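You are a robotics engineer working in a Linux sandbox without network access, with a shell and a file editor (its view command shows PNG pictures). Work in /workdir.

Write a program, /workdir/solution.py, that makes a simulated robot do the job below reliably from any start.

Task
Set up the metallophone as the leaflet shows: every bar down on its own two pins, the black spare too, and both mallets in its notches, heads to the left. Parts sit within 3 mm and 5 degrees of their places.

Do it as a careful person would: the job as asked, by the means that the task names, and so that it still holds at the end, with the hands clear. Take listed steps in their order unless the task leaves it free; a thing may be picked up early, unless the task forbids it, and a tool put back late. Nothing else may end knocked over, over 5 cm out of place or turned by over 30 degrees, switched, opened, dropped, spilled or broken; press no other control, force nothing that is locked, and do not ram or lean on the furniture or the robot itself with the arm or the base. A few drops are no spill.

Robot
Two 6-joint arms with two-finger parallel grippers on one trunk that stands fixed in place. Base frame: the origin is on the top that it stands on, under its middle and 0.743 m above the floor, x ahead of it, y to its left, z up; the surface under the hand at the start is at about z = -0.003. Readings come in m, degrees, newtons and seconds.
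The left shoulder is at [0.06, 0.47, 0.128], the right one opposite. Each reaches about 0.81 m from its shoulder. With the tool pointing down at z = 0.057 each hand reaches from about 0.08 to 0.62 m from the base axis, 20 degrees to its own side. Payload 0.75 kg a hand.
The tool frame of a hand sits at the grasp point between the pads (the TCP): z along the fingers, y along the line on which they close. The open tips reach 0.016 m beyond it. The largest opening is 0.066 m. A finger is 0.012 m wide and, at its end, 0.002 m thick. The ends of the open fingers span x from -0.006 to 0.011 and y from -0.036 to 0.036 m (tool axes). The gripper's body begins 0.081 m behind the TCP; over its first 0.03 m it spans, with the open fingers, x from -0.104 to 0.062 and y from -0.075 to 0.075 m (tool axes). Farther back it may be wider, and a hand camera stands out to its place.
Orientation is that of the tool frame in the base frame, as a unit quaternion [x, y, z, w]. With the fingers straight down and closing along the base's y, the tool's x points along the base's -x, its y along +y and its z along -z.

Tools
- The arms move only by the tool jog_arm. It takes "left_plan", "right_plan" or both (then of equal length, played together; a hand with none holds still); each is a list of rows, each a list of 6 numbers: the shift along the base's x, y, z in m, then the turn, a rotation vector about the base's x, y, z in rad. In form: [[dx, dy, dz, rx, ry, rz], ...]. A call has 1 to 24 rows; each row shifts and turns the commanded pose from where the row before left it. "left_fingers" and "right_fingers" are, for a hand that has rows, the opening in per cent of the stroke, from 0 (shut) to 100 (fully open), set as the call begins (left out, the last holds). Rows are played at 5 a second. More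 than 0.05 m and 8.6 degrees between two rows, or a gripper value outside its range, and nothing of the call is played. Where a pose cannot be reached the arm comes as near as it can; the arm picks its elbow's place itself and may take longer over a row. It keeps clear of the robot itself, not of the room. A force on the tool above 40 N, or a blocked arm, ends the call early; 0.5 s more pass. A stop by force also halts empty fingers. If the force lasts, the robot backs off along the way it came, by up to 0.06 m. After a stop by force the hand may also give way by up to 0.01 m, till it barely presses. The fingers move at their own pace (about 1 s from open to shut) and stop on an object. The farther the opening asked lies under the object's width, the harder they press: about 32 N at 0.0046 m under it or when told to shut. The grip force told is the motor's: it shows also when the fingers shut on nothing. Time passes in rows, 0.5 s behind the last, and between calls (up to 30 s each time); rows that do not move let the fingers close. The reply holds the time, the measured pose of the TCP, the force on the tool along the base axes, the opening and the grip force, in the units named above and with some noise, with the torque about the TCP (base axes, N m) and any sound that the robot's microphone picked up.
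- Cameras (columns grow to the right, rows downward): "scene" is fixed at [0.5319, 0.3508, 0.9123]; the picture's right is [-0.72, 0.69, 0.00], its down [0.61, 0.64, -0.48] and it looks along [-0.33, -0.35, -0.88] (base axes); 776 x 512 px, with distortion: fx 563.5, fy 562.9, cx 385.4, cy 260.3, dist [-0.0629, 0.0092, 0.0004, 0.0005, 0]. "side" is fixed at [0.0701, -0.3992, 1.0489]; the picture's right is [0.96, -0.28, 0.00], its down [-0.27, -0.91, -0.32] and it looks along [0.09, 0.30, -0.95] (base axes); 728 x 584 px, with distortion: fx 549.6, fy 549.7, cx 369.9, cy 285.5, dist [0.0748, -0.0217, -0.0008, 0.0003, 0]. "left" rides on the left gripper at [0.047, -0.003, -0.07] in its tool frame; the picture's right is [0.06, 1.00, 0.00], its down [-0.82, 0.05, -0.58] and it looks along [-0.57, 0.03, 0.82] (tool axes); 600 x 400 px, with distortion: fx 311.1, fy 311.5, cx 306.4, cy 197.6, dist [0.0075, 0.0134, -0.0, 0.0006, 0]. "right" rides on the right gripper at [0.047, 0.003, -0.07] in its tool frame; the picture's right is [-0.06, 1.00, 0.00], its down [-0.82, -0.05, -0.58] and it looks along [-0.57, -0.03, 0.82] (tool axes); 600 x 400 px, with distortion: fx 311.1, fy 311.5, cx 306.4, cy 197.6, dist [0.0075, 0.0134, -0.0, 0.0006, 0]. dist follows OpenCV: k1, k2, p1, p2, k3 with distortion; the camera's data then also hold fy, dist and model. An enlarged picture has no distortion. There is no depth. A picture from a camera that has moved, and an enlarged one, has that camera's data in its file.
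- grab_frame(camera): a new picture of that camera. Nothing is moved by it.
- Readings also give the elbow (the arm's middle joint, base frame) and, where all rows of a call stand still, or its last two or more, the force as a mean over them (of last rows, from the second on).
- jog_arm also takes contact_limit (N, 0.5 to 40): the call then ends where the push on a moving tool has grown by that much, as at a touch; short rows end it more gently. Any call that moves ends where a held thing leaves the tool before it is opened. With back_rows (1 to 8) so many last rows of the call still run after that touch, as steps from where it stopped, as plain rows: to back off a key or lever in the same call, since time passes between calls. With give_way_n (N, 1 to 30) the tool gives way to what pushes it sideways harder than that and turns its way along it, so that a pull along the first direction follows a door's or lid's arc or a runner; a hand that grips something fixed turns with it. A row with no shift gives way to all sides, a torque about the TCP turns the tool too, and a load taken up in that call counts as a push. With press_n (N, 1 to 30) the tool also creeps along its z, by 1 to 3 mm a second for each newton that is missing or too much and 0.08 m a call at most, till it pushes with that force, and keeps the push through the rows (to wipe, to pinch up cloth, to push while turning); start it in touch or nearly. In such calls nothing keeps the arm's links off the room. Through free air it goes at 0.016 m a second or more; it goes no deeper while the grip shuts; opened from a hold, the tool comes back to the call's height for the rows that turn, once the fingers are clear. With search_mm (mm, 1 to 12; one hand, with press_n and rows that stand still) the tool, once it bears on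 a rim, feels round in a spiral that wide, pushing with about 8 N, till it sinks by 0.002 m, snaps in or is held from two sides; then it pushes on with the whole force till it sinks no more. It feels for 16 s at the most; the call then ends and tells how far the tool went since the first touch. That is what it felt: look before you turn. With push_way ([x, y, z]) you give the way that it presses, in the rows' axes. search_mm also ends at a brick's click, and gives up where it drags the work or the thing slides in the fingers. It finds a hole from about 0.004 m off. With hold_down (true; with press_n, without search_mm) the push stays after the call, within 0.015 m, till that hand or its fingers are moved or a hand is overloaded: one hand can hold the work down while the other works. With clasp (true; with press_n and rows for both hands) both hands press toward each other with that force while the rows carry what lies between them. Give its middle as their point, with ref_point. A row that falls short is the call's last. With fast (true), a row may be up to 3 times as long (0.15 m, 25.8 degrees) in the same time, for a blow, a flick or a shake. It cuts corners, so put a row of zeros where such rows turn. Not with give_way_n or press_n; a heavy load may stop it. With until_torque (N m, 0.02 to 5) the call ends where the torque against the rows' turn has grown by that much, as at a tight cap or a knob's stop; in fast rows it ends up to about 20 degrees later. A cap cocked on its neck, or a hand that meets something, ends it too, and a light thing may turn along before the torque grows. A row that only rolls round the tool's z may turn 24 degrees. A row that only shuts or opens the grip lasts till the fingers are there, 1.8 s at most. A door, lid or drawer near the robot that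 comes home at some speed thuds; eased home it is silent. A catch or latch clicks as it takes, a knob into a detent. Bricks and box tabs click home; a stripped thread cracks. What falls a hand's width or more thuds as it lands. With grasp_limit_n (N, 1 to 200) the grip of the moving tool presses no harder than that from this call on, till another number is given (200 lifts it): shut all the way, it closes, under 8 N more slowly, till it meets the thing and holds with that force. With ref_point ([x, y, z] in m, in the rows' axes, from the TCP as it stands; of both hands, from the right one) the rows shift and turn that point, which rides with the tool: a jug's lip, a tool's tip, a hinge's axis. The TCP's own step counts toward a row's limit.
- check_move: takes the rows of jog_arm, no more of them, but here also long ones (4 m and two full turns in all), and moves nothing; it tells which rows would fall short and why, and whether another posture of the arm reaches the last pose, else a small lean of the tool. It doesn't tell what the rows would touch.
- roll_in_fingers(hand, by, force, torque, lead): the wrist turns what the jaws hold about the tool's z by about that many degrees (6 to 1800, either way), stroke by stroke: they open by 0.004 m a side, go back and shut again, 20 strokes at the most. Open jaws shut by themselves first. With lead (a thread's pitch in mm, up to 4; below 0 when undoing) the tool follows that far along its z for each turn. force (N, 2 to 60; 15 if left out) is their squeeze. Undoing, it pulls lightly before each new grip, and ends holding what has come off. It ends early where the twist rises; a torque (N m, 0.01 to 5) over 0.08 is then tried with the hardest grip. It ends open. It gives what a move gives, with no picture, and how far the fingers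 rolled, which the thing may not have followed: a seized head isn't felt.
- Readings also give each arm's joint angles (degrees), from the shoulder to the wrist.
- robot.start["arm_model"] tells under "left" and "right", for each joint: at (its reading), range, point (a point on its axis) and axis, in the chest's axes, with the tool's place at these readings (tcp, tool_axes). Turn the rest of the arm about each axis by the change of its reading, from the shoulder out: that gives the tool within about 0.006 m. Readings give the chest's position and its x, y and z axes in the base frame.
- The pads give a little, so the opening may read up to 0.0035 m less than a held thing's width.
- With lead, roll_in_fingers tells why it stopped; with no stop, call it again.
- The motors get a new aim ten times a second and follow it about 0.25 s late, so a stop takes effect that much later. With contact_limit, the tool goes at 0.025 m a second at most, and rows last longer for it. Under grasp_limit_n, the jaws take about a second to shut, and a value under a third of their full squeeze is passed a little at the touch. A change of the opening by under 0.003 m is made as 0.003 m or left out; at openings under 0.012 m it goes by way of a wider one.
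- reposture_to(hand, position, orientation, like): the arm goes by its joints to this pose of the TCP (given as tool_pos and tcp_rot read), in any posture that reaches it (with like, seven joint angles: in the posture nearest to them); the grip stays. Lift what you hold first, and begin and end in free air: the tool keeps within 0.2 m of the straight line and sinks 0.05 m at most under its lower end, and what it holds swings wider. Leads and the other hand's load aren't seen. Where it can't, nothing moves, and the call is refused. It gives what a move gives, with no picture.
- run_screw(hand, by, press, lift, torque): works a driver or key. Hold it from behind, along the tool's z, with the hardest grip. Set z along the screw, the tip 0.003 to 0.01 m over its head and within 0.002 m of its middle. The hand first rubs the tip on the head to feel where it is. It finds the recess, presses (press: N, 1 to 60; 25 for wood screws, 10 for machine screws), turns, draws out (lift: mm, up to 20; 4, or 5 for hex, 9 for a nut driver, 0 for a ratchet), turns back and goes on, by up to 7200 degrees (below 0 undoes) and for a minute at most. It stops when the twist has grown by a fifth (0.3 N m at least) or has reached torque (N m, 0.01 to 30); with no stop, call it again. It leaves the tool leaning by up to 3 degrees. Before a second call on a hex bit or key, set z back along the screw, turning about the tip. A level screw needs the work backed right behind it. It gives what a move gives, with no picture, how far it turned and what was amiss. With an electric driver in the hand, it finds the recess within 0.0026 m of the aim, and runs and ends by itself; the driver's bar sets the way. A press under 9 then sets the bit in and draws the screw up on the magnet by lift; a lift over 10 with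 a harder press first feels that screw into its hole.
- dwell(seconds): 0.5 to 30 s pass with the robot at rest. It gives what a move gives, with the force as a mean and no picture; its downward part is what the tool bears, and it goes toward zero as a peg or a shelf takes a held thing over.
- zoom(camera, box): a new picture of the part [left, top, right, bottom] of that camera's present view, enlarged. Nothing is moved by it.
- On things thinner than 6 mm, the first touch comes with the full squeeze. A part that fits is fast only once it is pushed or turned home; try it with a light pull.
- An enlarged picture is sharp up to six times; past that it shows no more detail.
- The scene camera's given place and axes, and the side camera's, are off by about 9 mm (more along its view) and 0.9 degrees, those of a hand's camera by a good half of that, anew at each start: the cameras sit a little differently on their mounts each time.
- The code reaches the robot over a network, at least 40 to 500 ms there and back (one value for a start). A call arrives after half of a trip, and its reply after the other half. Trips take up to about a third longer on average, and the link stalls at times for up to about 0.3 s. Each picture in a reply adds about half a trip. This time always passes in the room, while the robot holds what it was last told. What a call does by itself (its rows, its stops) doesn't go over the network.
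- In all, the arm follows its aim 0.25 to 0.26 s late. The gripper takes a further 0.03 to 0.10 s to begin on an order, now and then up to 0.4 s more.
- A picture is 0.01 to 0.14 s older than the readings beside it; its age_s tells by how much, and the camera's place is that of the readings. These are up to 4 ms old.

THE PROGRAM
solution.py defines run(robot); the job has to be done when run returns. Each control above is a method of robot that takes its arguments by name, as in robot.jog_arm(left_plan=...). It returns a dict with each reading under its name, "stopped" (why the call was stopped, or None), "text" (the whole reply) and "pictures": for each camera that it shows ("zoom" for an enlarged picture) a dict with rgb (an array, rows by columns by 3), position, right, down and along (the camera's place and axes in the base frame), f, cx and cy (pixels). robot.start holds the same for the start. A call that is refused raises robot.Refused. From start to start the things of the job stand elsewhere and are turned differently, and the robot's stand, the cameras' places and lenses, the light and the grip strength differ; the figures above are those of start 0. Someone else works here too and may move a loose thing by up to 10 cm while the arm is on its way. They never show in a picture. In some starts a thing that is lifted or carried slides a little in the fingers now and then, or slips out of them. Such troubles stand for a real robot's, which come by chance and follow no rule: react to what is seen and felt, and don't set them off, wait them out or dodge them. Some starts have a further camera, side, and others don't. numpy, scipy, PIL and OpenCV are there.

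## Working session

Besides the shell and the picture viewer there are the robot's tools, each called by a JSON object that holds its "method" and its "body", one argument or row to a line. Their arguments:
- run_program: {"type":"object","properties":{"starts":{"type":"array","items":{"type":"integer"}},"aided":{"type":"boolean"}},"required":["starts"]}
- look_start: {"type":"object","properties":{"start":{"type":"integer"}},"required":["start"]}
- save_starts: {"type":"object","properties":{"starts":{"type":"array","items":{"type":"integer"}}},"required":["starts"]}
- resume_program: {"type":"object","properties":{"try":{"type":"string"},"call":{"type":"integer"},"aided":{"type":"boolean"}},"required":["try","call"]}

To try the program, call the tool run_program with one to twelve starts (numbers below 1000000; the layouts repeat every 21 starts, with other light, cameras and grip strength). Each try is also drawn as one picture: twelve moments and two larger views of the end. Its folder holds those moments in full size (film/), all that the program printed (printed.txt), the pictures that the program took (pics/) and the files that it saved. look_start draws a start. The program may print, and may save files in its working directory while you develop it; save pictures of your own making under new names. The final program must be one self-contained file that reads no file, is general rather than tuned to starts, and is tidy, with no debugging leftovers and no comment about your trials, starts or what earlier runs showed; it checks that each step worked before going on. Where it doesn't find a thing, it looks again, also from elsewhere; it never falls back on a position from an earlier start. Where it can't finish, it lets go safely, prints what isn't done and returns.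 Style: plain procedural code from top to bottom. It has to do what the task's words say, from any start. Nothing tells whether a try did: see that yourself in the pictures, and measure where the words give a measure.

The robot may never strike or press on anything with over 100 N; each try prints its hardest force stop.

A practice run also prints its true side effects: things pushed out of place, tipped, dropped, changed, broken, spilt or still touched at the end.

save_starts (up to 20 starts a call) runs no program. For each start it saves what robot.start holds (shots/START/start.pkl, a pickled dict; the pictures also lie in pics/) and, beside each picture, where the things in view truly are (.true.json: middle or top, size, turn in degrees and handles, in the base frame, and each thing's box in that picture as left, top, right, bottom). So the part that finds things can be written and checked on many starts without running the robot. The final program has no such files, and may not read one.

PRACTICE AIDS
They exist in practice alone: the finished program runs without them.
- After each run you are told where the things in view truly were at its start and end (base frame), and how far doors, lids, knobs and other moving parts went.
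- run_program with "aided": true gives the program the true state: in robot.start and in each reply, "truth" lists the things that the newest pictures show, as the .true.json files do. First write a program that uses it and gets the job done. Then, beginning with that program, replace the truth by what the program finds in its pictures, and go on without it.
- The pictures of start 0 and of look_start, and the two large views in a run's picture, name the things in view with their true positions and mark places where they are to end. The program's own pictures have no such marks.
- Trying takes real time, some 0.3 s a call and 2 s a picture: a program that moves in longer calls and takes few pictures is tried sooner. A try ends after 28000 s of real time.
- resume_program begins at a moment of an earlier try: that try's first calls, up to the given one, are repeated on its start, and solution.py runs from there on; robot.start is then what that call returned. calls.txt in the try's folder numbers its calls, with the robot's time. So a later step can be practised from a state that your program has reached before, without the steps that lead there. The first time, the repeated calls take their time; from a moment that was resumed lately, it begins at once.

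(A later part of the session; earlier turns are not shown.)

```bash
cd /workdir && cat src/h_job.py
```

```text
# ---------------------------------------------------------------- taking and setting down

def above(arm, T):
    """A tool pose raised to where the hand can come and go."""
    return lifted(arm, T, max(TRAVEL, lowest_point(arm, T) + 0.05))


def hover_over(job, part, move):
    """Brings the open hand over a part so that its camera sees it, and takes a picture."""
    arm = move.arm
    take_turn(job, arm)
    ahead = 0.012 if part.is_bar else 0.08 + move.way * (0.092 - move.place)
    for share in (1, 0.5, 0):
        T = above(arm, part.T @ pose((0, share * ahead * move.way, 0)) @ move.grip)
        if joints_for(arm, T) is not None:
            break
    travel(arm, T)
    view = look(arm)
    if over_frame(job, part.T, 0):
        need_frame(job, arm, view, 1)
    return view


def note_seat(job, part, T):
    """Counts a part as seated if this pose has it down in its seat, and tells whether it does."""
    miss = moved(inv(job.frame @ part.seat) @ T, part.keys) - part.keys
    seated = norm(miss[:, :2] / part.play).max() < 1 and np.abs(miss[:, 2]).max() < 3.5 * MM
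    if seated:
        rest = inv(job.frame) @ T
        part.rest = flat(*rest[:2, 3], part.seat[2, 3], yaw_of(rest))
    return seated


def sight_seated(job, view, part):
    """Tells whether a seated part still shows in its seat, and notes how it lies within its play there."""
    fit = fit_part(job, view, part, job.frame @ part.rest, (1, 1 if part.is_bar else 2.5, 0.2), (0.2, 0.2, 0.8))
    return fit.found and note_seat(job, part, fit.T)


def inspect(job, part, move):
    """Looks at a part from above and brings what is known of it up to date."""
    view = hover_over(job, part, move)
    if not sight_part(job, view, part):
        part.ruled_out.append(part.T[:2, 3])
        part.score = 0.0
        raise Setback('the %s is not where it was seen' % part.name)
    read_letter(view, part)
    note_seat(job, part, part.T)
    for other in job.parts:
        if other is not part and other.rest is not None and gap_between(job.frame @ other.rest, part, part.T) < 0.06:
            sight_seated(job, view, other)


def holds(arm, part):
    return part.width - 5.2 * MM < arm.width < part.width + 2.5 * MM


def reach_for(job, part, move):
    """Brings the open fingers down on both sides of a part; tells whether they got there."""
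    arm, clear = move.arm, UP * (part.thick + DEPTH + 0.012)
    start = above(arm, part.T @ move.grip)
    if norm(step_between(tool_pose(arm), start) * [1, 1, 0, 0.1, 0.1, 0.1]) > 0.035:
        travel(arm, start, 0)
    jog(arm, np.zeros((1, 6)), move.opening)
    for attempt in range(7):
        come_down(arm, shifted(part.T @ move.grip, clear))
        if not sight_again(job, arm, part):
            return False
        miss = twist_of(inv(shifted(part.T @ move.grip, clear)) @ tool_pose(arm))
        if abs(miss[1]) < (move.opening - part.width) * (0.3 + 0.03 * attempt) and norm(miss[:3]) < 9 * MM:
            break
    else:
        return False
    held_back = 0.0
    for _ in range(3):
        go(arm, part.T @ move.grip, 0.005, settle=3)
        held_back += (tool_pose(arm) - part.T @ move.grip)[2, 3]
        sight_again(job, arm, part)
        too_high = (tool_pose(arm) - part.T @ move.grip)[2, 3]
        if -2.5 * MM < too_high < 2 * MM or held_back > 5.5 * MM:
            break
    return too_high < 5 * MM


def grasp(job, part, move):
    """Shuts the fingers on a part, which they turn square to themselves."""
    arm, job.touched = move.arm, True
    part.missed.append(move.place)
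    if not reach_for(job, part, move):
        raise Setback('the fingers did not get down beside the %s' % part.name)
    jog(arm, np.zeros((3, 6)), 0.0)
    if not holds(arm, part):
        jog(arm, np.zeros((2, 6)), max(move.opening, arm.width + SLIM))
        raise Setback('the fingers did not get hold of the %s' % part.name)
    part.missed.pop()
    grip = inv(tool_pose(arm)) @ part.T
    along = unit(grip[:3, 1] * [1, 0, 1])
    across = np.array([0, np.sign(grip[1, 0]), 0]) if part.is_bar else unit(grip[:3, 0] - along * (along @ grip[:3, 0]))
    middle = moved(grip, (0, move.place, 0)) * [1, 0, 1] - along * move.place
    arm.held, arm.grip = part, pose(middle, np.array([across, along, np.cross(across, along)]).T)
    arm.move, move.source = move, arm.joints


def draw_up(arm):
    go(arm, shifted(tool_pose(arm), UP * 0.021), 0.005, settle=0)
    rise(arm)


def watch(job, arm, scale):
    """Where the held part is, seen together with the frame."""
    if not holds(arm, arm.held):
        raise Setback('the %s has left the fingers' % arm.held.name)
    view = look(arm)
    sight_load(job, arm, view, scale)
    need_frame(job, arm, view, scale)
    return tool_pose(arm) @ arm.grip


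def let_go(arm, opening):
    part, arm.held = arm.held, None
    part.T = level(tool_pose(arm) @ arm.grip)
    arm.move.grip = inv(part.T) @ tool_pose(arm)
    jog(arm, np.zeros((3, 6)), opening)
    draw_up(arm)


def slip_in(job, arm, goal):
    """Lowers the held part from right above its seat; tells whether the seat has taken it, and lifts it off if not.

    A round stick that is well past the corner of its notch drops in by itself.
    """
    part = arm.held
    for _ in range(2):
        go(arm, shifted(goal, UP * (part.entry - 7 * MM)) @ inv(arm.grip), 0.003)
        aside, heights = misfit(part, watch(job, arm, 0.6), goal)
        if aside < 2.5 * MM and heights.max() < part.entry - 3.5 * MM:
            go(arm, shifted(tool_pose(arm), -UP * (heights.mean() + 0.5 * MM)), 0.003, settle=2)
            return True
        if not part.is_bar and aside < 3.5 * MM and heights.min() < 2.5 * MM and heights.max() < 5.7 * MM:
            return True
        if aside > 2 * MM or (not part.is_bar and np.ptp(heights) > 4.5 * MM):
            break
    go(arm, shifted(tool_pose(arm), UP * (part.entry + 8 * MM - heights.min())), 0.005)
    watch(job, arm, 1)
    return False


def seat_load(job, arm, seat):
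    """Steers the held part till its keys are right above their seats, and sets it down; a new try swings it a little."""
    part, goal, swings = arm.held, seat, cycle((0.35, -0.35, 0, 0.7, -0.7))
    for attempt in range(12):
        come_down(arm, shifted(goal, UP * (part.entry + 4.5 * MM)) @ inv(arm.grip), 0.85 if attempt else 1.0)
        aside, heights = misfit(part, watch(job, arm, 0.4 if attempt else 0.7), goal)
        lined_up = aside < (1.3 + 0.06 * attempt) * MM and np.ptp(heights) < (3 if part.is_bar else 6) * MM
        if lined_up and heights.mean() < part.entry + 0.009:
            if slip_in(job, arm, goal):
                return let_go(arm, part.width + SLIM)
            goal = seat @ flat(0, 0, 0, next(swings) * DEG)
    raise Setback('the %s does not go into its seat' % part.name)


def lay_down(job, arm, T):
    """Lowers the hand over a place on the frame's board till it or its load touches, and lets go."""
    go(arm, shifted(T, UP * (BOARD * MM + 0.03 - lowest_point(arm, T))), settle=3)
    watch(job, arm, 0.7)
    held_back, gap = 0.0, 1.0
    while gap > 1.5 * MM and held_back < 7 * MM:
        go(arm, shifted(T, UP * (BOARD * MM - lowest_point(arm, T))), 0.004, settle=3)
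        gap = lowest_point(arm, tool_pose(arm)) - BOARD * MM
        held_back += gap
    let_go(arm, arm.held.width + 0.012)


def put_back(job, arm):
    """Returns the held part to where it was taken from."""
    take_turn(job, arm)
    T = tool_at(arm, arm.move.source + arm.offset)[0]
    arm.held.missed.append(arm.move.place)
    arm.held.score = 0.0
    travel(arm, above(arm, T))
    come_down(arm, shifted(T, UP * 0.012))
    go(arm, T, 0.004)
    let_go(arm, arm.move.opening)


def note_losses(job):
    """A part that has left the fingers is first looked for under the hand."""
    for arm in job.arms:
        if arm.held is not None and arm.width < arm.held.width - 5.2 * MM:
            T = tool_pose(arm) @ arm.grip
            arm.held.T = flat(*T[:2, 3], 0.03 if over_frame(job, T, 0) else 0.012, yaw_of(T))
            arm.held.ruled_out, arm.held = [], None


# ---------------------------------------------------------------- the job

def fetch(job, part):
    """Finds a part, looks at it closely and takes it, unless it sits in its seat."""
    if part.score < SURE:
        search(job, part)
    move = plan_move(job, part)
    for _ in range(3):
        arm, expected = move.arm, part.T
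        inspect(job, part, move)
        if part.rest is not None:
            return
        move = plan_move(job, part)
        if move.arm is arm and norm(part.T[:2, 3] - expected[:2, 3]) < 0.05:
            grasp(job, part, move)
            return draw_up(arm)


def deliver(job, arm):
    """Takes the held part to its seat or to a place on the way."""
    part, move = arm.held, arm.move
    goal = job.frame @ move.goal
    take_turn(job, arm)
    travel(arm, above(arm, goal @ move.grip))
    watch(job, arm, 1)
    if move.seating:
        seat_load(job, arm, goal)
        inspect(job, part, move)
    else:
        lay_down(job, arm, goal @ move.grip)


def get_ready(job, part):
    """Frees the hands of other parts and of a grip that has failed twice, and settles where the frame and the arms are."""
    for arm in job.arms:
        if arm.held is not None and (arm.held is not part or arm.move.tries >= 2):
            put_back(job, arm)
    if job.frame_in_doubt:
        locate_frame(job)
    for arm in job.arms:
        if arm.adrift:
            calibrate(job, arm)


def advance(job, part):
    """One go at a part, from whatever state the last one has left."""
    get_ready(job, part)
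    if all(arm.held is None for arm in job.arms):
        fetch(job, part)
    for arm in job.arms:
        if arm.held is part:
            arm.move.tries += 1
            deliver(job, arm)


def attempt(job, step, *details):
    """Runs a step and tells whether it went through."""
    try:
        step(job, *details)
        return True
    except (Setback, job.robot.Refused) as trouble:
        print('Setback:', trouble)
        note_losses(job)
        return False


def set_up(job, part):
    for _ in range(9):
        if part.rest is None and part.goes < 20:
            part.goes += 1
            attempt(job, advance, part)


def centre(job, part):
    """Draws a mallet that lies in its notches along them to its place."""
    get_ready(job, part)
    along, shift, part.T = job.frame[:3, 0], (part.seat - part.rest)[0, 3], job.frame @ part.rest
    move = best_move(job, part, part.T, [part.T])
    if move is None:
        raise Setback('the %s is out of reach' % part.name)
    arm, part.rest = move.arm, None
    hover_over(job, part, move)
    grasp(job, part, move)
    goal = shifted(tool_pose(arm), shift * along + 1.5 * MM * UP)
    for _ in range(5):
        go(arm, goal, 0.002)
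        if abs((goal - tool_pose(arm))[:3, 3] @ along) < 0.6 * MM:
            break
    let_go(arm, part.width + SLIM)
    inspect(job, part, move)


def off_centre(part, limit):
    return not part.is_bar and part.rest is not None and abs((part.seat - part.rest)[0, 3]) > limit


def review(job):
    """Looks over the whole instrument; a part that doesn't show in its seat is to be looked at closely again."""
    locate_frame(job)
    doubted = [part for part in job.parts if part.rest is not None]
    for camera in job.cameras:
        wide = view_of(job.robot.start['pictures'][camera])
        corners = project(wide, moved(inv(wide.T) @ job.frame, list(product((-0.22, 0.22), (-0.15, 0.15), (0, 0.06)))))
        box = np.clip([corners.min(0), corners.max(0)], 0, wide.size - 1).astype(int).ravel().tolist()
        view = aligned(job, view_of(job.robot.zoom(camera=camera, box=box)['pictures']['zoom']))
        doubted = [part for part in doubted if not sight_seated(job, view, part)]
        if not doubted:
            break
    for part in doubted:
        part.T, part.rest = job.frame @ part.rest, None


def stand_clear(job):
    for arm in job.arms:
        if arm.held is not None:
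            put_back(job, arm)
    for arm in job.arms:
        park(arm)


def run(robot):
    cameras = [camera for camera in ('side', 'scene') if camera in robot.start['pictures']]
    job = SimpleNamespace(robot=robot, arms=[make_arm(robot, 'left'), make_arm(robot, 'right')], cameras=cameras,
                          parts=leaflet_steps(), frame=None, frame_shape=frame_shape(), frame_in_doubt=True, touched=False)
    for part in job.parts:
        part.grips = grips_for(part)
    for camera in cameras:
        note_places(job, view_of(robot.start['pictures'][camera]), job.parts[0])
    for part in job.parts:
        set_up(job, part)
    for _ in range(5):
        attempt(job, stand_clear)
        job.touched = not attempt(job, review)
        for part in job.parts:
            set_up(job, part)
            if off_centre(part, 1.6 * MM):
                attempt(job, centre, part)
                set_up(job, part)
        if not job.touched:
            break
    for _ in range(3):
        if attempt(job, stand_clear):
            break
    missing = [part.name for part in job.parts if part.rest is None or off_centre(part, 3 * MM)]
    print('Not done: ' + ', '.join(missing) if missing else 'The metallophone is set up.')
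```

```bash
cd /workdir && cat src/g_plan.py src/f_sight.py
```

```text
# ---------------------------------------------------------------- choosing the arm, the grip and the way

DEPTH, SLIM = 2 * MM, 5 * MM


def grips_for(part):
    """Tool poses in a part's axes, with the way that the camera faces along it and where along it the tips are."""
    places, rolls = np.arange(60, 171, 22) * MM, (0, -12, 12, -24, 24)
    if part.is_bar:
        places, rolls = np.r_[-66:-18:12, -18:18:6, 18:67:12] * MM, (0, -7, 7, -14, 14)
        places = places[np.abs(places) < part.length / 2 - 6 * MM]
    grips = []
    for way, pitch, roll in product((1, -1), (0, -10, 10, -20, 20, -30, 30), rolls):
        R = turn((0, roll * DEG, 0)) @ turn((pitch * DEG, 0, 0)) @ turn(UP * -way * np.pi / 2) @ DOWN
        deep = part.thick / 2 + DEPTH + part.is_bar * part.width / 2 * np.sin(abs(roll) * DEG)
        grips += [(pose((0, place, 0), R) @ pose(UP * deep - TIP), way, place, roll) for place in places]
    return [np.array(column) for column in zip(*grips)]


def riding(tools, points):
    """Where points of the hand are at each of many tool poses."""
    return points @ tools[:, :3, :3].transpose(0, 2, 1) + tools[:, None, :3, 3]


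def room_for_fingers(tools, opening, width, shape):
    """For each tool pose, how near the fingers come to a shape as they go down and shut."""
    inside = [(x, y, 0) for x in (-5, 5) for y in np.linspace(width / 2, opening / 2, 3) / MM]
    outside = [(x * (5 + 0.27 * up) - 0.1 * up, opening / 2 / MM + 1.7 + 0.37 * up, -up) for x in (-1, 0, 1)
               for up in (0, 7, 15, 25, 40)]
    points = np.array([(x, side * y, z) for x, y, z in inside + outside for side in (-1, 1)]) * MM + TIP
    points = riding(tools, points)
    middle = points.reshape(-1, 3).mean(0)
    near = [s for s in shape if distance_to([s], middle) < norm(points - middle).max() + 0.01]
    return distance_to(near, points).min(1)


def room_for_hand(job, tools):
    """For each tool pose, how near the gripper's body comes to the frame, the racks and the robot's own post."""
    bulk = placed([block(0, 20, 185, 95, 0, FELT + PIN_HEIGHT, 'wood', 0)], job.frame)
    bulk += [block(0, 0, 900, 900, 0, 28, 'wood', 0), block(0, 0, 45, 45, 0, 100, 'black', 0), block(-20, 0, 35, 20, 0, 400, 'black', 0)]
    body = np.array(list(product((-104, -50, 0, 62), (-75, 0, 75), (-81,)))) * MM
    return distance_to(bulk, riding(tools, body)).min(1)


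def obstacles(job, part):
    """The solids that the fingers have to keep clear of, but for the flat tops that parts lie on."""
    loose = [other for other in job.parts if other is not part and other.rest is None and other.score >= 0.5]
    return placed(scenery(job, part)[1:], job.frame) + [s for other in loose for s in placed(other.shape, other.T)]


def room_at_shoulders(job, tools, opening):
    """For each tool pose, how far the fingers are from the zones around the arms' feet that they may not enter."""
    corners = np.array(list(product((-0.007, 0.007), (-opening / 2 - 0.008, opening / 2 + 0.008), (-0.025,))))
    return np.min([norm((riding(tools, corners) - arm.points[1])[..., :2]) for arm in job.arms], (0, 2)) - 0.131


def lack(room, wanted, scale):
    return ((wanted * MM - room).clip(0) / (scale * MM)) ** 2


def stance_costs(job, part, T, grips, openings, use):
    """For a part at T: what each grip costs with each arm (inf if that can't do it), and the best opening for it."""
    tools = T @ grips
    high = tools + pose(UP * max(TRAVEL - T[2, 3], 0.04)) - np.eye(4)
    low = np.array([stretch(arm, tools) for arm in job.arms])
    reach = np.maximum(low, [stretch(arm, high) - 6 * MM for arm in job.arms])
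    lean = np.arccos(np.clip(-tools[:, 2, 2], -1, 1))
    costs = lack(REACH - reach, 37, 35) + lack(low, 195, 10) + (lean / (22 * DEG)) ** 2
    costs += [lack(ELBOW_ROOM - elbow_out(arm, high), 0, 12) for arm in job.arms]
    costs[(reach > REACH - 3 * MM) | (low < FOLDED) | ~use] = np.inf
    open_to, live = np.full(len(grips), openings[0]), np.isfinite(costs).any(0)
    if live.any():
        shape, tools, cramp = obstacles(job, part), tools[live], []
        for opening in openings:
            room = np.minimum(room_for_fingers(tools, opening, part.width, shape), (opening - part.width) / 2)
            cramp.append(lack(room, 5, 3) + lack(room, 8, 30) + lack(room_at_shoulders(job, tools, opening), 20, 10))
        open_to[live] = np.array(openings)[np.argmin(cramp, 0)]
        costs[:, live] += np.min(cramp, 0) + lack(room_for_hand(job, tools), 15, 7)
    return costs, open_to


def posture_cost(job, arm, T, opening):
    """What a tool pose costs as the robot itself reckons it, by its readings; inf if the joints can't take it."""
    joints = joints_for(arm, T, 9 * DEG)
    return np.inf if joints is None else lack(room_at_shoulders(job, tool_at(arm, joints)[0][None], opening), 13, 3.5)[0]


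def best_move(job, part, start, goals, onward=None):
    """The cheapest way to carry a part with one grip to one of its seats, or of other goals with their onward costs."""
    (grips, ways, places, rolls), seating = part.grips, onward is None
    if part.is_bar:
        hole = part.keys[1, 1] - ways * places + TIP[0]
        liking = np.minimum(((hole - 0.02) / 0.016) ** 2, 9 if seating else 2) + (np.abs(places) - 0.018).clip(0) / 0.008
        liking += places.clip(-0.018, 0.018) * start[2, 1] / (1.5 * MM) + (rolls / 7) ** 2
    else:
        liking = ((places - 0.11) / 0.05) ** 2 + 4 * (ways < 0)
    liking = liking + sum(2 * (np.abs(places - place) < 7 * MM) for place in part.missed)
    use = (rolls == 0) | (not (seating and part.is_bar))
    slack = np.array([5] if len(part.missed) % 2 else [20, 13, 8, 5]) * MM
    taking, openings = stance_costs(job, part, start, grips, part.width + slack, use)
    use = np.isfinite(taking).any(0)
    if not seating:
        use &= (taking + liking).min(0) < (taking + liking).min() + 8
    costs = np.array([taking + liking + stance_costs(job, part, goal, grips, [part.width + SLIM], use)[0] for goal in goals])
    costs += 0 if seating else np.reshape(onward, (-1, 1, 1))
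    for k, arm in enumerate(job.arms):
        facing = (start @ grips)[:, :3, 0] @ tool_pose(arm)[:3, 0]
        costs[:, k] += 0.6 if arm.parked else 0.25 * (1 - facing)
    best, least = None, np.inf
    for g, a, k in zip(*np.unravel_index(np.argsort(costs, None)[:300], costs.shape)):
        if costs[g, a, k] >= least:
            break
        cost = costs[g, a, k] + sum(posture_cost(job, job.arms[a], T @ grips[k], openings[k]) for T in (start, goals[g]))
        if cost < least:
            best, least = SimpleNamespace(cost=cost, arm=job.arms[a], grip=grips[k], way=ways[k], place=places[k], tries=0,
                                          opening=openings[k], goal=inv(job.frame) @ goals[g], seating=seating), cost
    return best


def seats_of(job, part):
    rolls = (0,) if part.is_bar else (0, -12, 12, -24, 24, -36, 36)
    return [job.frame @ part.seat @ pose(rotation=turn((0, roll * DEG, 0))) for roll in rolls]


def lay_bys(job, part):
    """Free places on the frame's board where a part can be laid down, the roomiest first."""
    x, y, yaw = (v.ravel() for v in np.meshgrid(np.arange(-150, 151, 10) * MM, np.arange(-100, -39, 6) * MM,
                                                np.arange(0, 180, 10) * DEG))
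    half = norm(part.ends[1] - part.ends[0]) / 2
    local = [(a, b) for a in (-0.01, 0.01) for b in np.linspace(-half, half, 15)]
    across, along = np.array(local + [(a, b) for a in (-0.024, 0.024) for b in (-0.02, 0, 0.02)]).T
    cos, sin = np.cos(yaw)[:, None], np.sin(yaw)[:, None]
    points = np.stack(np.broadcast_arrays(x[:, None] + cos * across - sin * along, y[:, None] + sin * across + cos * along,
                                          np.reshape([0.025, 0.045], (2, 1, 1))), -1)
    low = [s for s in placed(obstacles(job, part), inv(job.frame)) if s.colour != 'pin']
    room = np.minimum(distance_to(low, points).min((0, 2)), (y + 0.118 - 0.02 * np.abs(np.cos(yaw))) / 2).clip(None, 0.02)
    best = [k for k in apart(np.c_[x, y, 0.06 * yaw], room - 0.02 * np.abs(x), 0.035, 9) if room[k] > 5 * MM]
    height = BOARD * MM + part.belly
    return [job.frame @ flat(x[k], y[k], height, yaw[k] + flip) @ pose(-part.ends.mean(0)) for k in best for flip in (0, np.pi)]


def plan_move(job, part):
    """Straight to the seat if one grip does that well, else by way of a place where it can be taken anew."""
    seats = seats_of(job, part)
    options = [best_move(job, part, part.T, seats)]
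    if options[0] is None or options[0].cost > 9:
        relays = [(place, best_move(job, part, place, seats)) for place in lay_bys(job, part)]
        relays = [(place, move.cost + 3) for place, move in relays if move]
        options.append(relays and best_move(job, part, part.T, *zip(*relays)))
    options = [move for move in options if move]
    if not options:
        part.score = 0.0
        raise Setback('the %s is out of reach' % part.name)
    return min(options, key=lambda move: move.cost)


# ---------------------------------------------------------------- keeping track of where the things are

SURE, HEIGHTS = 0.7, (0.018, 0.003, 0.034, 0.052)


def around(T, reach):
    return np.array([T[:2, 3] - reach, T[:2, 3] + reach])


def scenery(job, but=None):
    """The frame with the parts that sit on it, in the frame's axes."""
    seated = [part for part in job.parts if part.rest is not None and part is not but]
    return job.frame_shape + [s for part in seated for s in placed(part.shape, part.rest, 0.2)]


def over_frame(job, T, margin):
    return np.all(np.abs(moved(inv(job.frame), T[:3, 3])[:2]) < np.add((0.19, 0.118), margin))


def take_turn(job, arm):
    for other in job.arms:
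        if other is not arm:
            park(other)


def aligned(job, view):
    """A picture from afar, its camera placed so that the frame is where it is believed to be."""
    if not job.frame_in_doubt:
        fit = fit_pose(view, inv(view.T) @ job.frame, scenery(job), doubt(10, 1.0, inv(job.frame) @ view.T))
        if fit.support > 0.5 and fit.count > 40:
            view.T = job.frame @ inv(fit.T)
    return view


def all_views(job, near=None):
    """Pictures of the table, one by one: from the fixed cameras, then from the hands, nearest to a pose first.

    A post that the arm doesn't get to is not tried again.
    """
    for arm in job.arms:
        park(arm)
    for camera in job.cameras:
        yield view_of(job.robot.grab_frame(camera=camera)['pictures'][camera])
    posts = [(arm, post, stance(arm, *post)) for arm in job.arms for post in arm.posts]
    if near is not None:
        posts.sort(key=lambda entry: norm(entry[2][:2, 3] - near[:2, 3]))
    for arm, post, T in posts:
        take_turn(job, arm)
        arm.posts.remove(post)
        travel(arm, T)
        arm.posts.append(post)
        yield look(arm)


def locate_frame(job):
    for view in all_views(job, flat(MIDDLE, 0, 0)):
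        fit = find_frame(view, TABLE, scenery(job))
        if fit is not None:
            T = view.T @ fit.T
            job.frame, job.frame_in_doubt = flat(*T[:2, 3], 0, yaw_of(T)), False
            for arm in job.arms:
                arm.adrift = True
            return
    raise Setback('the frame is not to be seen')


def sight_frame(job, arm, view, scale):
    """Fits the frame in a hand's picture and corrects the arm's offsets by it; tells whether the frame was there."""
    covers = [] if arm.held is None else placed(arm.held.shape, inv(arm.mount) @ arm.grip)
    for part in job.parts:
        if part.rest is None and part is not arm.held and part.score >= SURE and over_frame(job, part.T, 0):
            covers += placed(part.shape, inv(view.T) @ part.T)
    fits = []
    for wide in (3.5, 6) if arm.adrift else (scale, 3):
        cov = doubt(3 * wide, 0.8 * wide, inv(job.frame) @ tool_pose(arm))
        fits.append(fit_pose(view, inv(view.T) @ job.frame, scenery(job), cov, covers))
        if fits[0].support > 0.72:
            break
    fit = fits[-1] if fits[-1].support > max(fits[0].support + 0.1, 0.62) and fits[-1].count > 30 else fits[0]
    if fit.support < (0.62 if arm.adrift else 0.45) or fit.count < 30 * arm.adrift or fit.off > 6:
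        return False
    view.T, arm.adrift = job.frame @ inv(fit.T), False
    arm.offset = solve_joints(arm, view.T @ inv(arm.mount), arm.joints + arm.offset) - arm.joints
    return True


def need_frame(job, arm, view, scale):
    if not sight_frame(job, arm, view, scale):
        job.frame_in_doubt = True
        raise Setback('the frame is not where it was')


def sight_fingers(arm, view):
    """Finds how the camera sits on the hand by where it shows the empty fingers."""
    view.hidden[:] = 0
    cov = doubt(np.array([4, 3.5, 6]), 0.4, arm.told_mount)
    arm.finger_fits.append(fit_pose(view, inv(arm.told_mount), finger_outline(arm.width), cov))
    best = max(fit.support for fit in arm.finger_fits)
    errors = [twist_of(inv(fit.T @ arm.told_mount)) for fit in arm.finger_fits if fit.support >= 0.8 * best]
    arm.mount = arm.told_mount @ twist(np.median(errors, 0))
    view.T = tool_pose(arm) @ arm.mount
    hide_fingers(view, arm.mount, arm.width)


def calibrate(job, arm):
    """Finds how the arm's readings err by looking at the frame from high above, then from nearer."""
    take_turn(job, arm)
    x, y, _ = (job.frame[:3, 3] - arm.points[1]) * [1, -np.sign(arm.points[1, 1]), 1]
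    seen = 0
    for swing, short, height in ((0, 0.12, 0.2), (-6, 0.09, 0.16), (0, 0.06, 0.13)):
        radius = min(np.hypot(x, y) - (0 if arm.held else short), 0.5)
        travel(arm, stance(arm, min(np.arctan2(y, x) / DEG + swing, 72), radius, height))
        view = look(arm)
        if arm.held is None and len(arm.finger_fits) < 3:
            sight_fingers(arm, view)
        seen += sight_frame(job, arm, view, 1.2)
    if seen < 2:
        job.frame_in_doubt = True
        raise Setback('the %s hand does not see the frame where it should be' % arm.name)


def vacant(job, T):
    """Whether a pose is other than that of a part that sits in its seat."""
    seats = [job.frame @ part.rest for part in job.parts if part.rest is not None]
    return not any(abs(seat[:3, 1] @ T[:3, 1]) > 0.99 and np.all(np.abs(moved(inv(seat), T[:3, 3])[:2]) < (0.012, 0.04))
                   for seat in seats)


def spot(job, view, area, part, height):
    """Runs the finder for all parts of one kind; a list of (part, pose, score) for those that are still loose."""
    if part.is_bar:
        found = find_bars(view, area, [other for other in job.parts if other.is_bar], height + part.thick / 2)
        return [(bar, T @ flat(0, 0, 0, np.pi * (letter_way(view, T, bar) < 0)), score) for bar, T, score in found
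                if bar.rest is None and vacant(job, T)]
    mallets = sorted((other for other in job.parts if not other.is_bar), key=lambda other: other is not part)
    found = [(T, score) for _, T, score in find_mallets(view, area, mallets, height) if vacant(job, T)]
    found.sort(key=lambda entry: -entry[1] if part.T is None else norm(entry[0][:2, 3] - part.T[:2, 3]))
    return [(mallet, T, score) for mallet, (T, score) in zip(mallets, found) if mallet.rest is None]


def note_places(job, view, part):
    """Keeps the best place seen so far for each part; heights other than the racks' are tried for this part alone."""
    for height in HEIGHTS:
        for thing, T, score in spot(job, view, TABLE, part, height):
            score -= 0 if height == HEIGHTS[0] else 0.05 if thing is part else 1
            if score > thing.score and all(norm(T[:2, 3] - place) > 0.015 for place in thing.ruled_out):
                thing.T, thing.score = T, score
        if part.score >= SURE:
            return


def search(job, part):
    """Looks for a part from one place after another till it is fairly sure where that lies."""
    near, part.score = part.T, 0.0
    for view in all_views(job, near):
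        note_places(job, aligned(job, view), part)
        if part.score >= SURE:
            return
    if part.score < 0.5 or part.T[0, 3] > job.frame[0, 3] + 0.25:
        part.score, part.ruled_out = 0.0, []
        raise Setback('the %s is not to be seen' % part.name)
    part.score = SURE


def fit_part(job, view, part, T, shift, tilt, depth=0):
    """Fits a part expected at T; that may be off by shift and tilt in its own axes, and by depth along the line of sight."""
    others = placed(scenery(job, part), inv(view.T) @ job.frame) if over_frame(job, T, 0.1) else []
    middle = part.keys.mean(0) * 0.6
    cov = doubt(np.array(shift), np.array(tilt) * [1, 1 if part.is_bar else 0.01, 1], pose(middle))
    sight = unit(moved(inv(T), view.T[:3, 3]) - middle) * depth * MM
    cov[:3, :3] += np.outer(sight, sight)
    fit = fit_pose(view, inv(view.T) @ T, part.shape, cov, others, 'wood' if part.is_bar else 'shade')
    fit.T = view.T @ fit.T
    fit.found = fit.support > 0.66 and fit.count > 12 and fit.off < 6
    if fit.found:
        backing = [fit.good[fit.edges.owner == k] for k in range(len(part.shape))]
        fit.found = all(good.mean() > 0.35 for good in backing if len(good) > 9)
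    return fit


def level(T):
    """A part's pose rolled about its length till its cross axis is level."""
    across = unit(np.cross(T[:3, 1], UP))
    return pose(T[:3, 3], np.array([across, T[:3, 1], np.cross(across, T[:3, 1])]).T)


def worth(job, view, part, fit):
    """How well a fit stands for a loose part. A bar's face has to show its colour, sheen or not, and no stray marks."""
    if not fit.found or not vacant(job, fit.T):
        return 0.0
    if not part.is_bar:
        return merit_of(fit)
    along = np.arange(4 * MM - part.length / 2, part.length / 2 - 4 * MM, MM)
    face = np.stack(np.broadcast_arrays(np.array([-7.2, -1.5, 1.5, 7.2]) * MM, along[:, None], part.belly), -1)
    pixels = project(view, moved(inv(view.T) @ fit.T, face))
    seen = in_sight(view, pixels).all(1)
    left, one, two, right = np.moveaxis(sample(view.pale, pixels)[seen], 1, 0)
    if seen.sum() < 20 or np.percentile(colour_misfit(np.r_[left, right], part.colour, white_of(view)), 30) > 0.8:
        return 0.0
    marks = np.maximum(norm(one - (left + right) / 2), norm(two - (left + right) / 2)) - norm(left - right) > 0.25
    reach = np.abs(along[seen])
    bare = (reach > 0.011) & (np.abs(reach - part.keys[1, 1]) > (0.022 if over_frame(job, fit.T, 0) else 0.006))
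    return merit_of(fit) - 0.25 * (np.sum(marks & bare) > 2)


def guesses(job, view, part):
    """Fits of a part, the likeliest first, each with the other things that the finder saw beside it."""
    if misfit(part, part.T, job.frame @ part.seat)[0] < 8 * MM:
        shift, tilt = ((1, 1.5, 0.8), (0.8, 1, 1)) if part.is_bar else ((1.5, 4, 0.4), (0.3, 1, 1))
        fit = fit_part(job, view, part, job.frame @ part.seat, shift, tilt)
        fit.support += 0.06
        yield fit, []
    for k, height in enumerate((*(part.T[2, 3] + np.array([0, 9, -9]) * MM), *HEIGHTS[1:])):
        found = spot(job, view, around(part.T, 0.19), part, height)
        for thing, T, _ in found:
            if thing is part:
                yield fit_part(job, view, part, T, (2, 3, 2), (7, 3, 1.5), 8), found
        if k == 1:
            yield fit_part(job, view, part, part.T, (7, 8, 8), (10, 5, 6)), found


def sight_part(job, view, part):
    """Finds a part near where it is believed to be in a hand's picture, and its neighbours too."""
    best, most, seen = None, 0.64, []
    for fit, found in guesses(job, view, part):
        merit = worth(job, view, part, fit)
        if merit > most:
            best, most, seen = fit, merit, found
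        if most > 0.87:
            break
    if best is None:
        return False
    part.T, part.score = level(best.T), 1.0
    for thing, T, score in seen:
        if thing is not part and score > 0.5 and gap_between(T, part, part.T) < 0.07:
            fit = fit_part(job, view, thing, T, (2, 3, 2), (10, 3, 1.5), 8)
            elsewhere = thing.score >= SURE and gap_between(fit.T, thing, thing.T) > 0.03
            if worth(job, view, thing, fit) > (0.9 if elsewhere else 0.75) and gap_between(fit.T, part, part.T) > 0.012:
                thing.T, thing.score = level(fit.T), max(thing.score, score)
    return True


def sight_again(job, arm, part):
    """Brings the pose of a part under the open hand up to date; tells whether it showed."""
    view = look(arm)
    for wide in (1, 2.5):
        fit = fit_part(job, view, part, part.T, (2 * wide, 2 * wide, 2), (2 * wide, 2, wide), 3 * wide)
        if fit.found:
            part.T = level(fit.T)
            return True
    return False


def read_letter(view, part):
    if part.is_bar and letter_way(view, part.T, part) < -0.3:
        part.T = part.T @ flat(0, 0, 0, np.pi)


def sight_load(job, arm, view, scale):
    """Measures how the held part sits in the fingers; it may have slid or tipped."""
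    tool, fits = view.T @ inv(arm.mount), []
    for wide in (scale, 3, 8):
        shift, tilt = (0.7, 2.5 * wide, min(1.2 * wide, 4)), (3 * wide, 0.3, 0.7)
        fits.append(fit_part(job, view, arm.held, tool @ arm.grip, shift, tilt))
        if fits[-1].found and fits[-1].support > 0.86:
            break
    fit = max(fits, key=lambda fit: fit.found + fit.support + 0.05 * (fit is fits[0]))
    if not fit.found:
        raise Setback('the %s is not seen in the fingers' % arm.held.name)
    arm.grip = inv(tool) @ fit.T


def misfit(part, T, goal):
    """How far a part's keys are from their places at a goal: the larger sideways miss, and their two heights."""
    miss = moved(T, part.keys) - moved(goal, part.keys)
    return norm(miss[:, :2]).max(), miss[:, 2]
```

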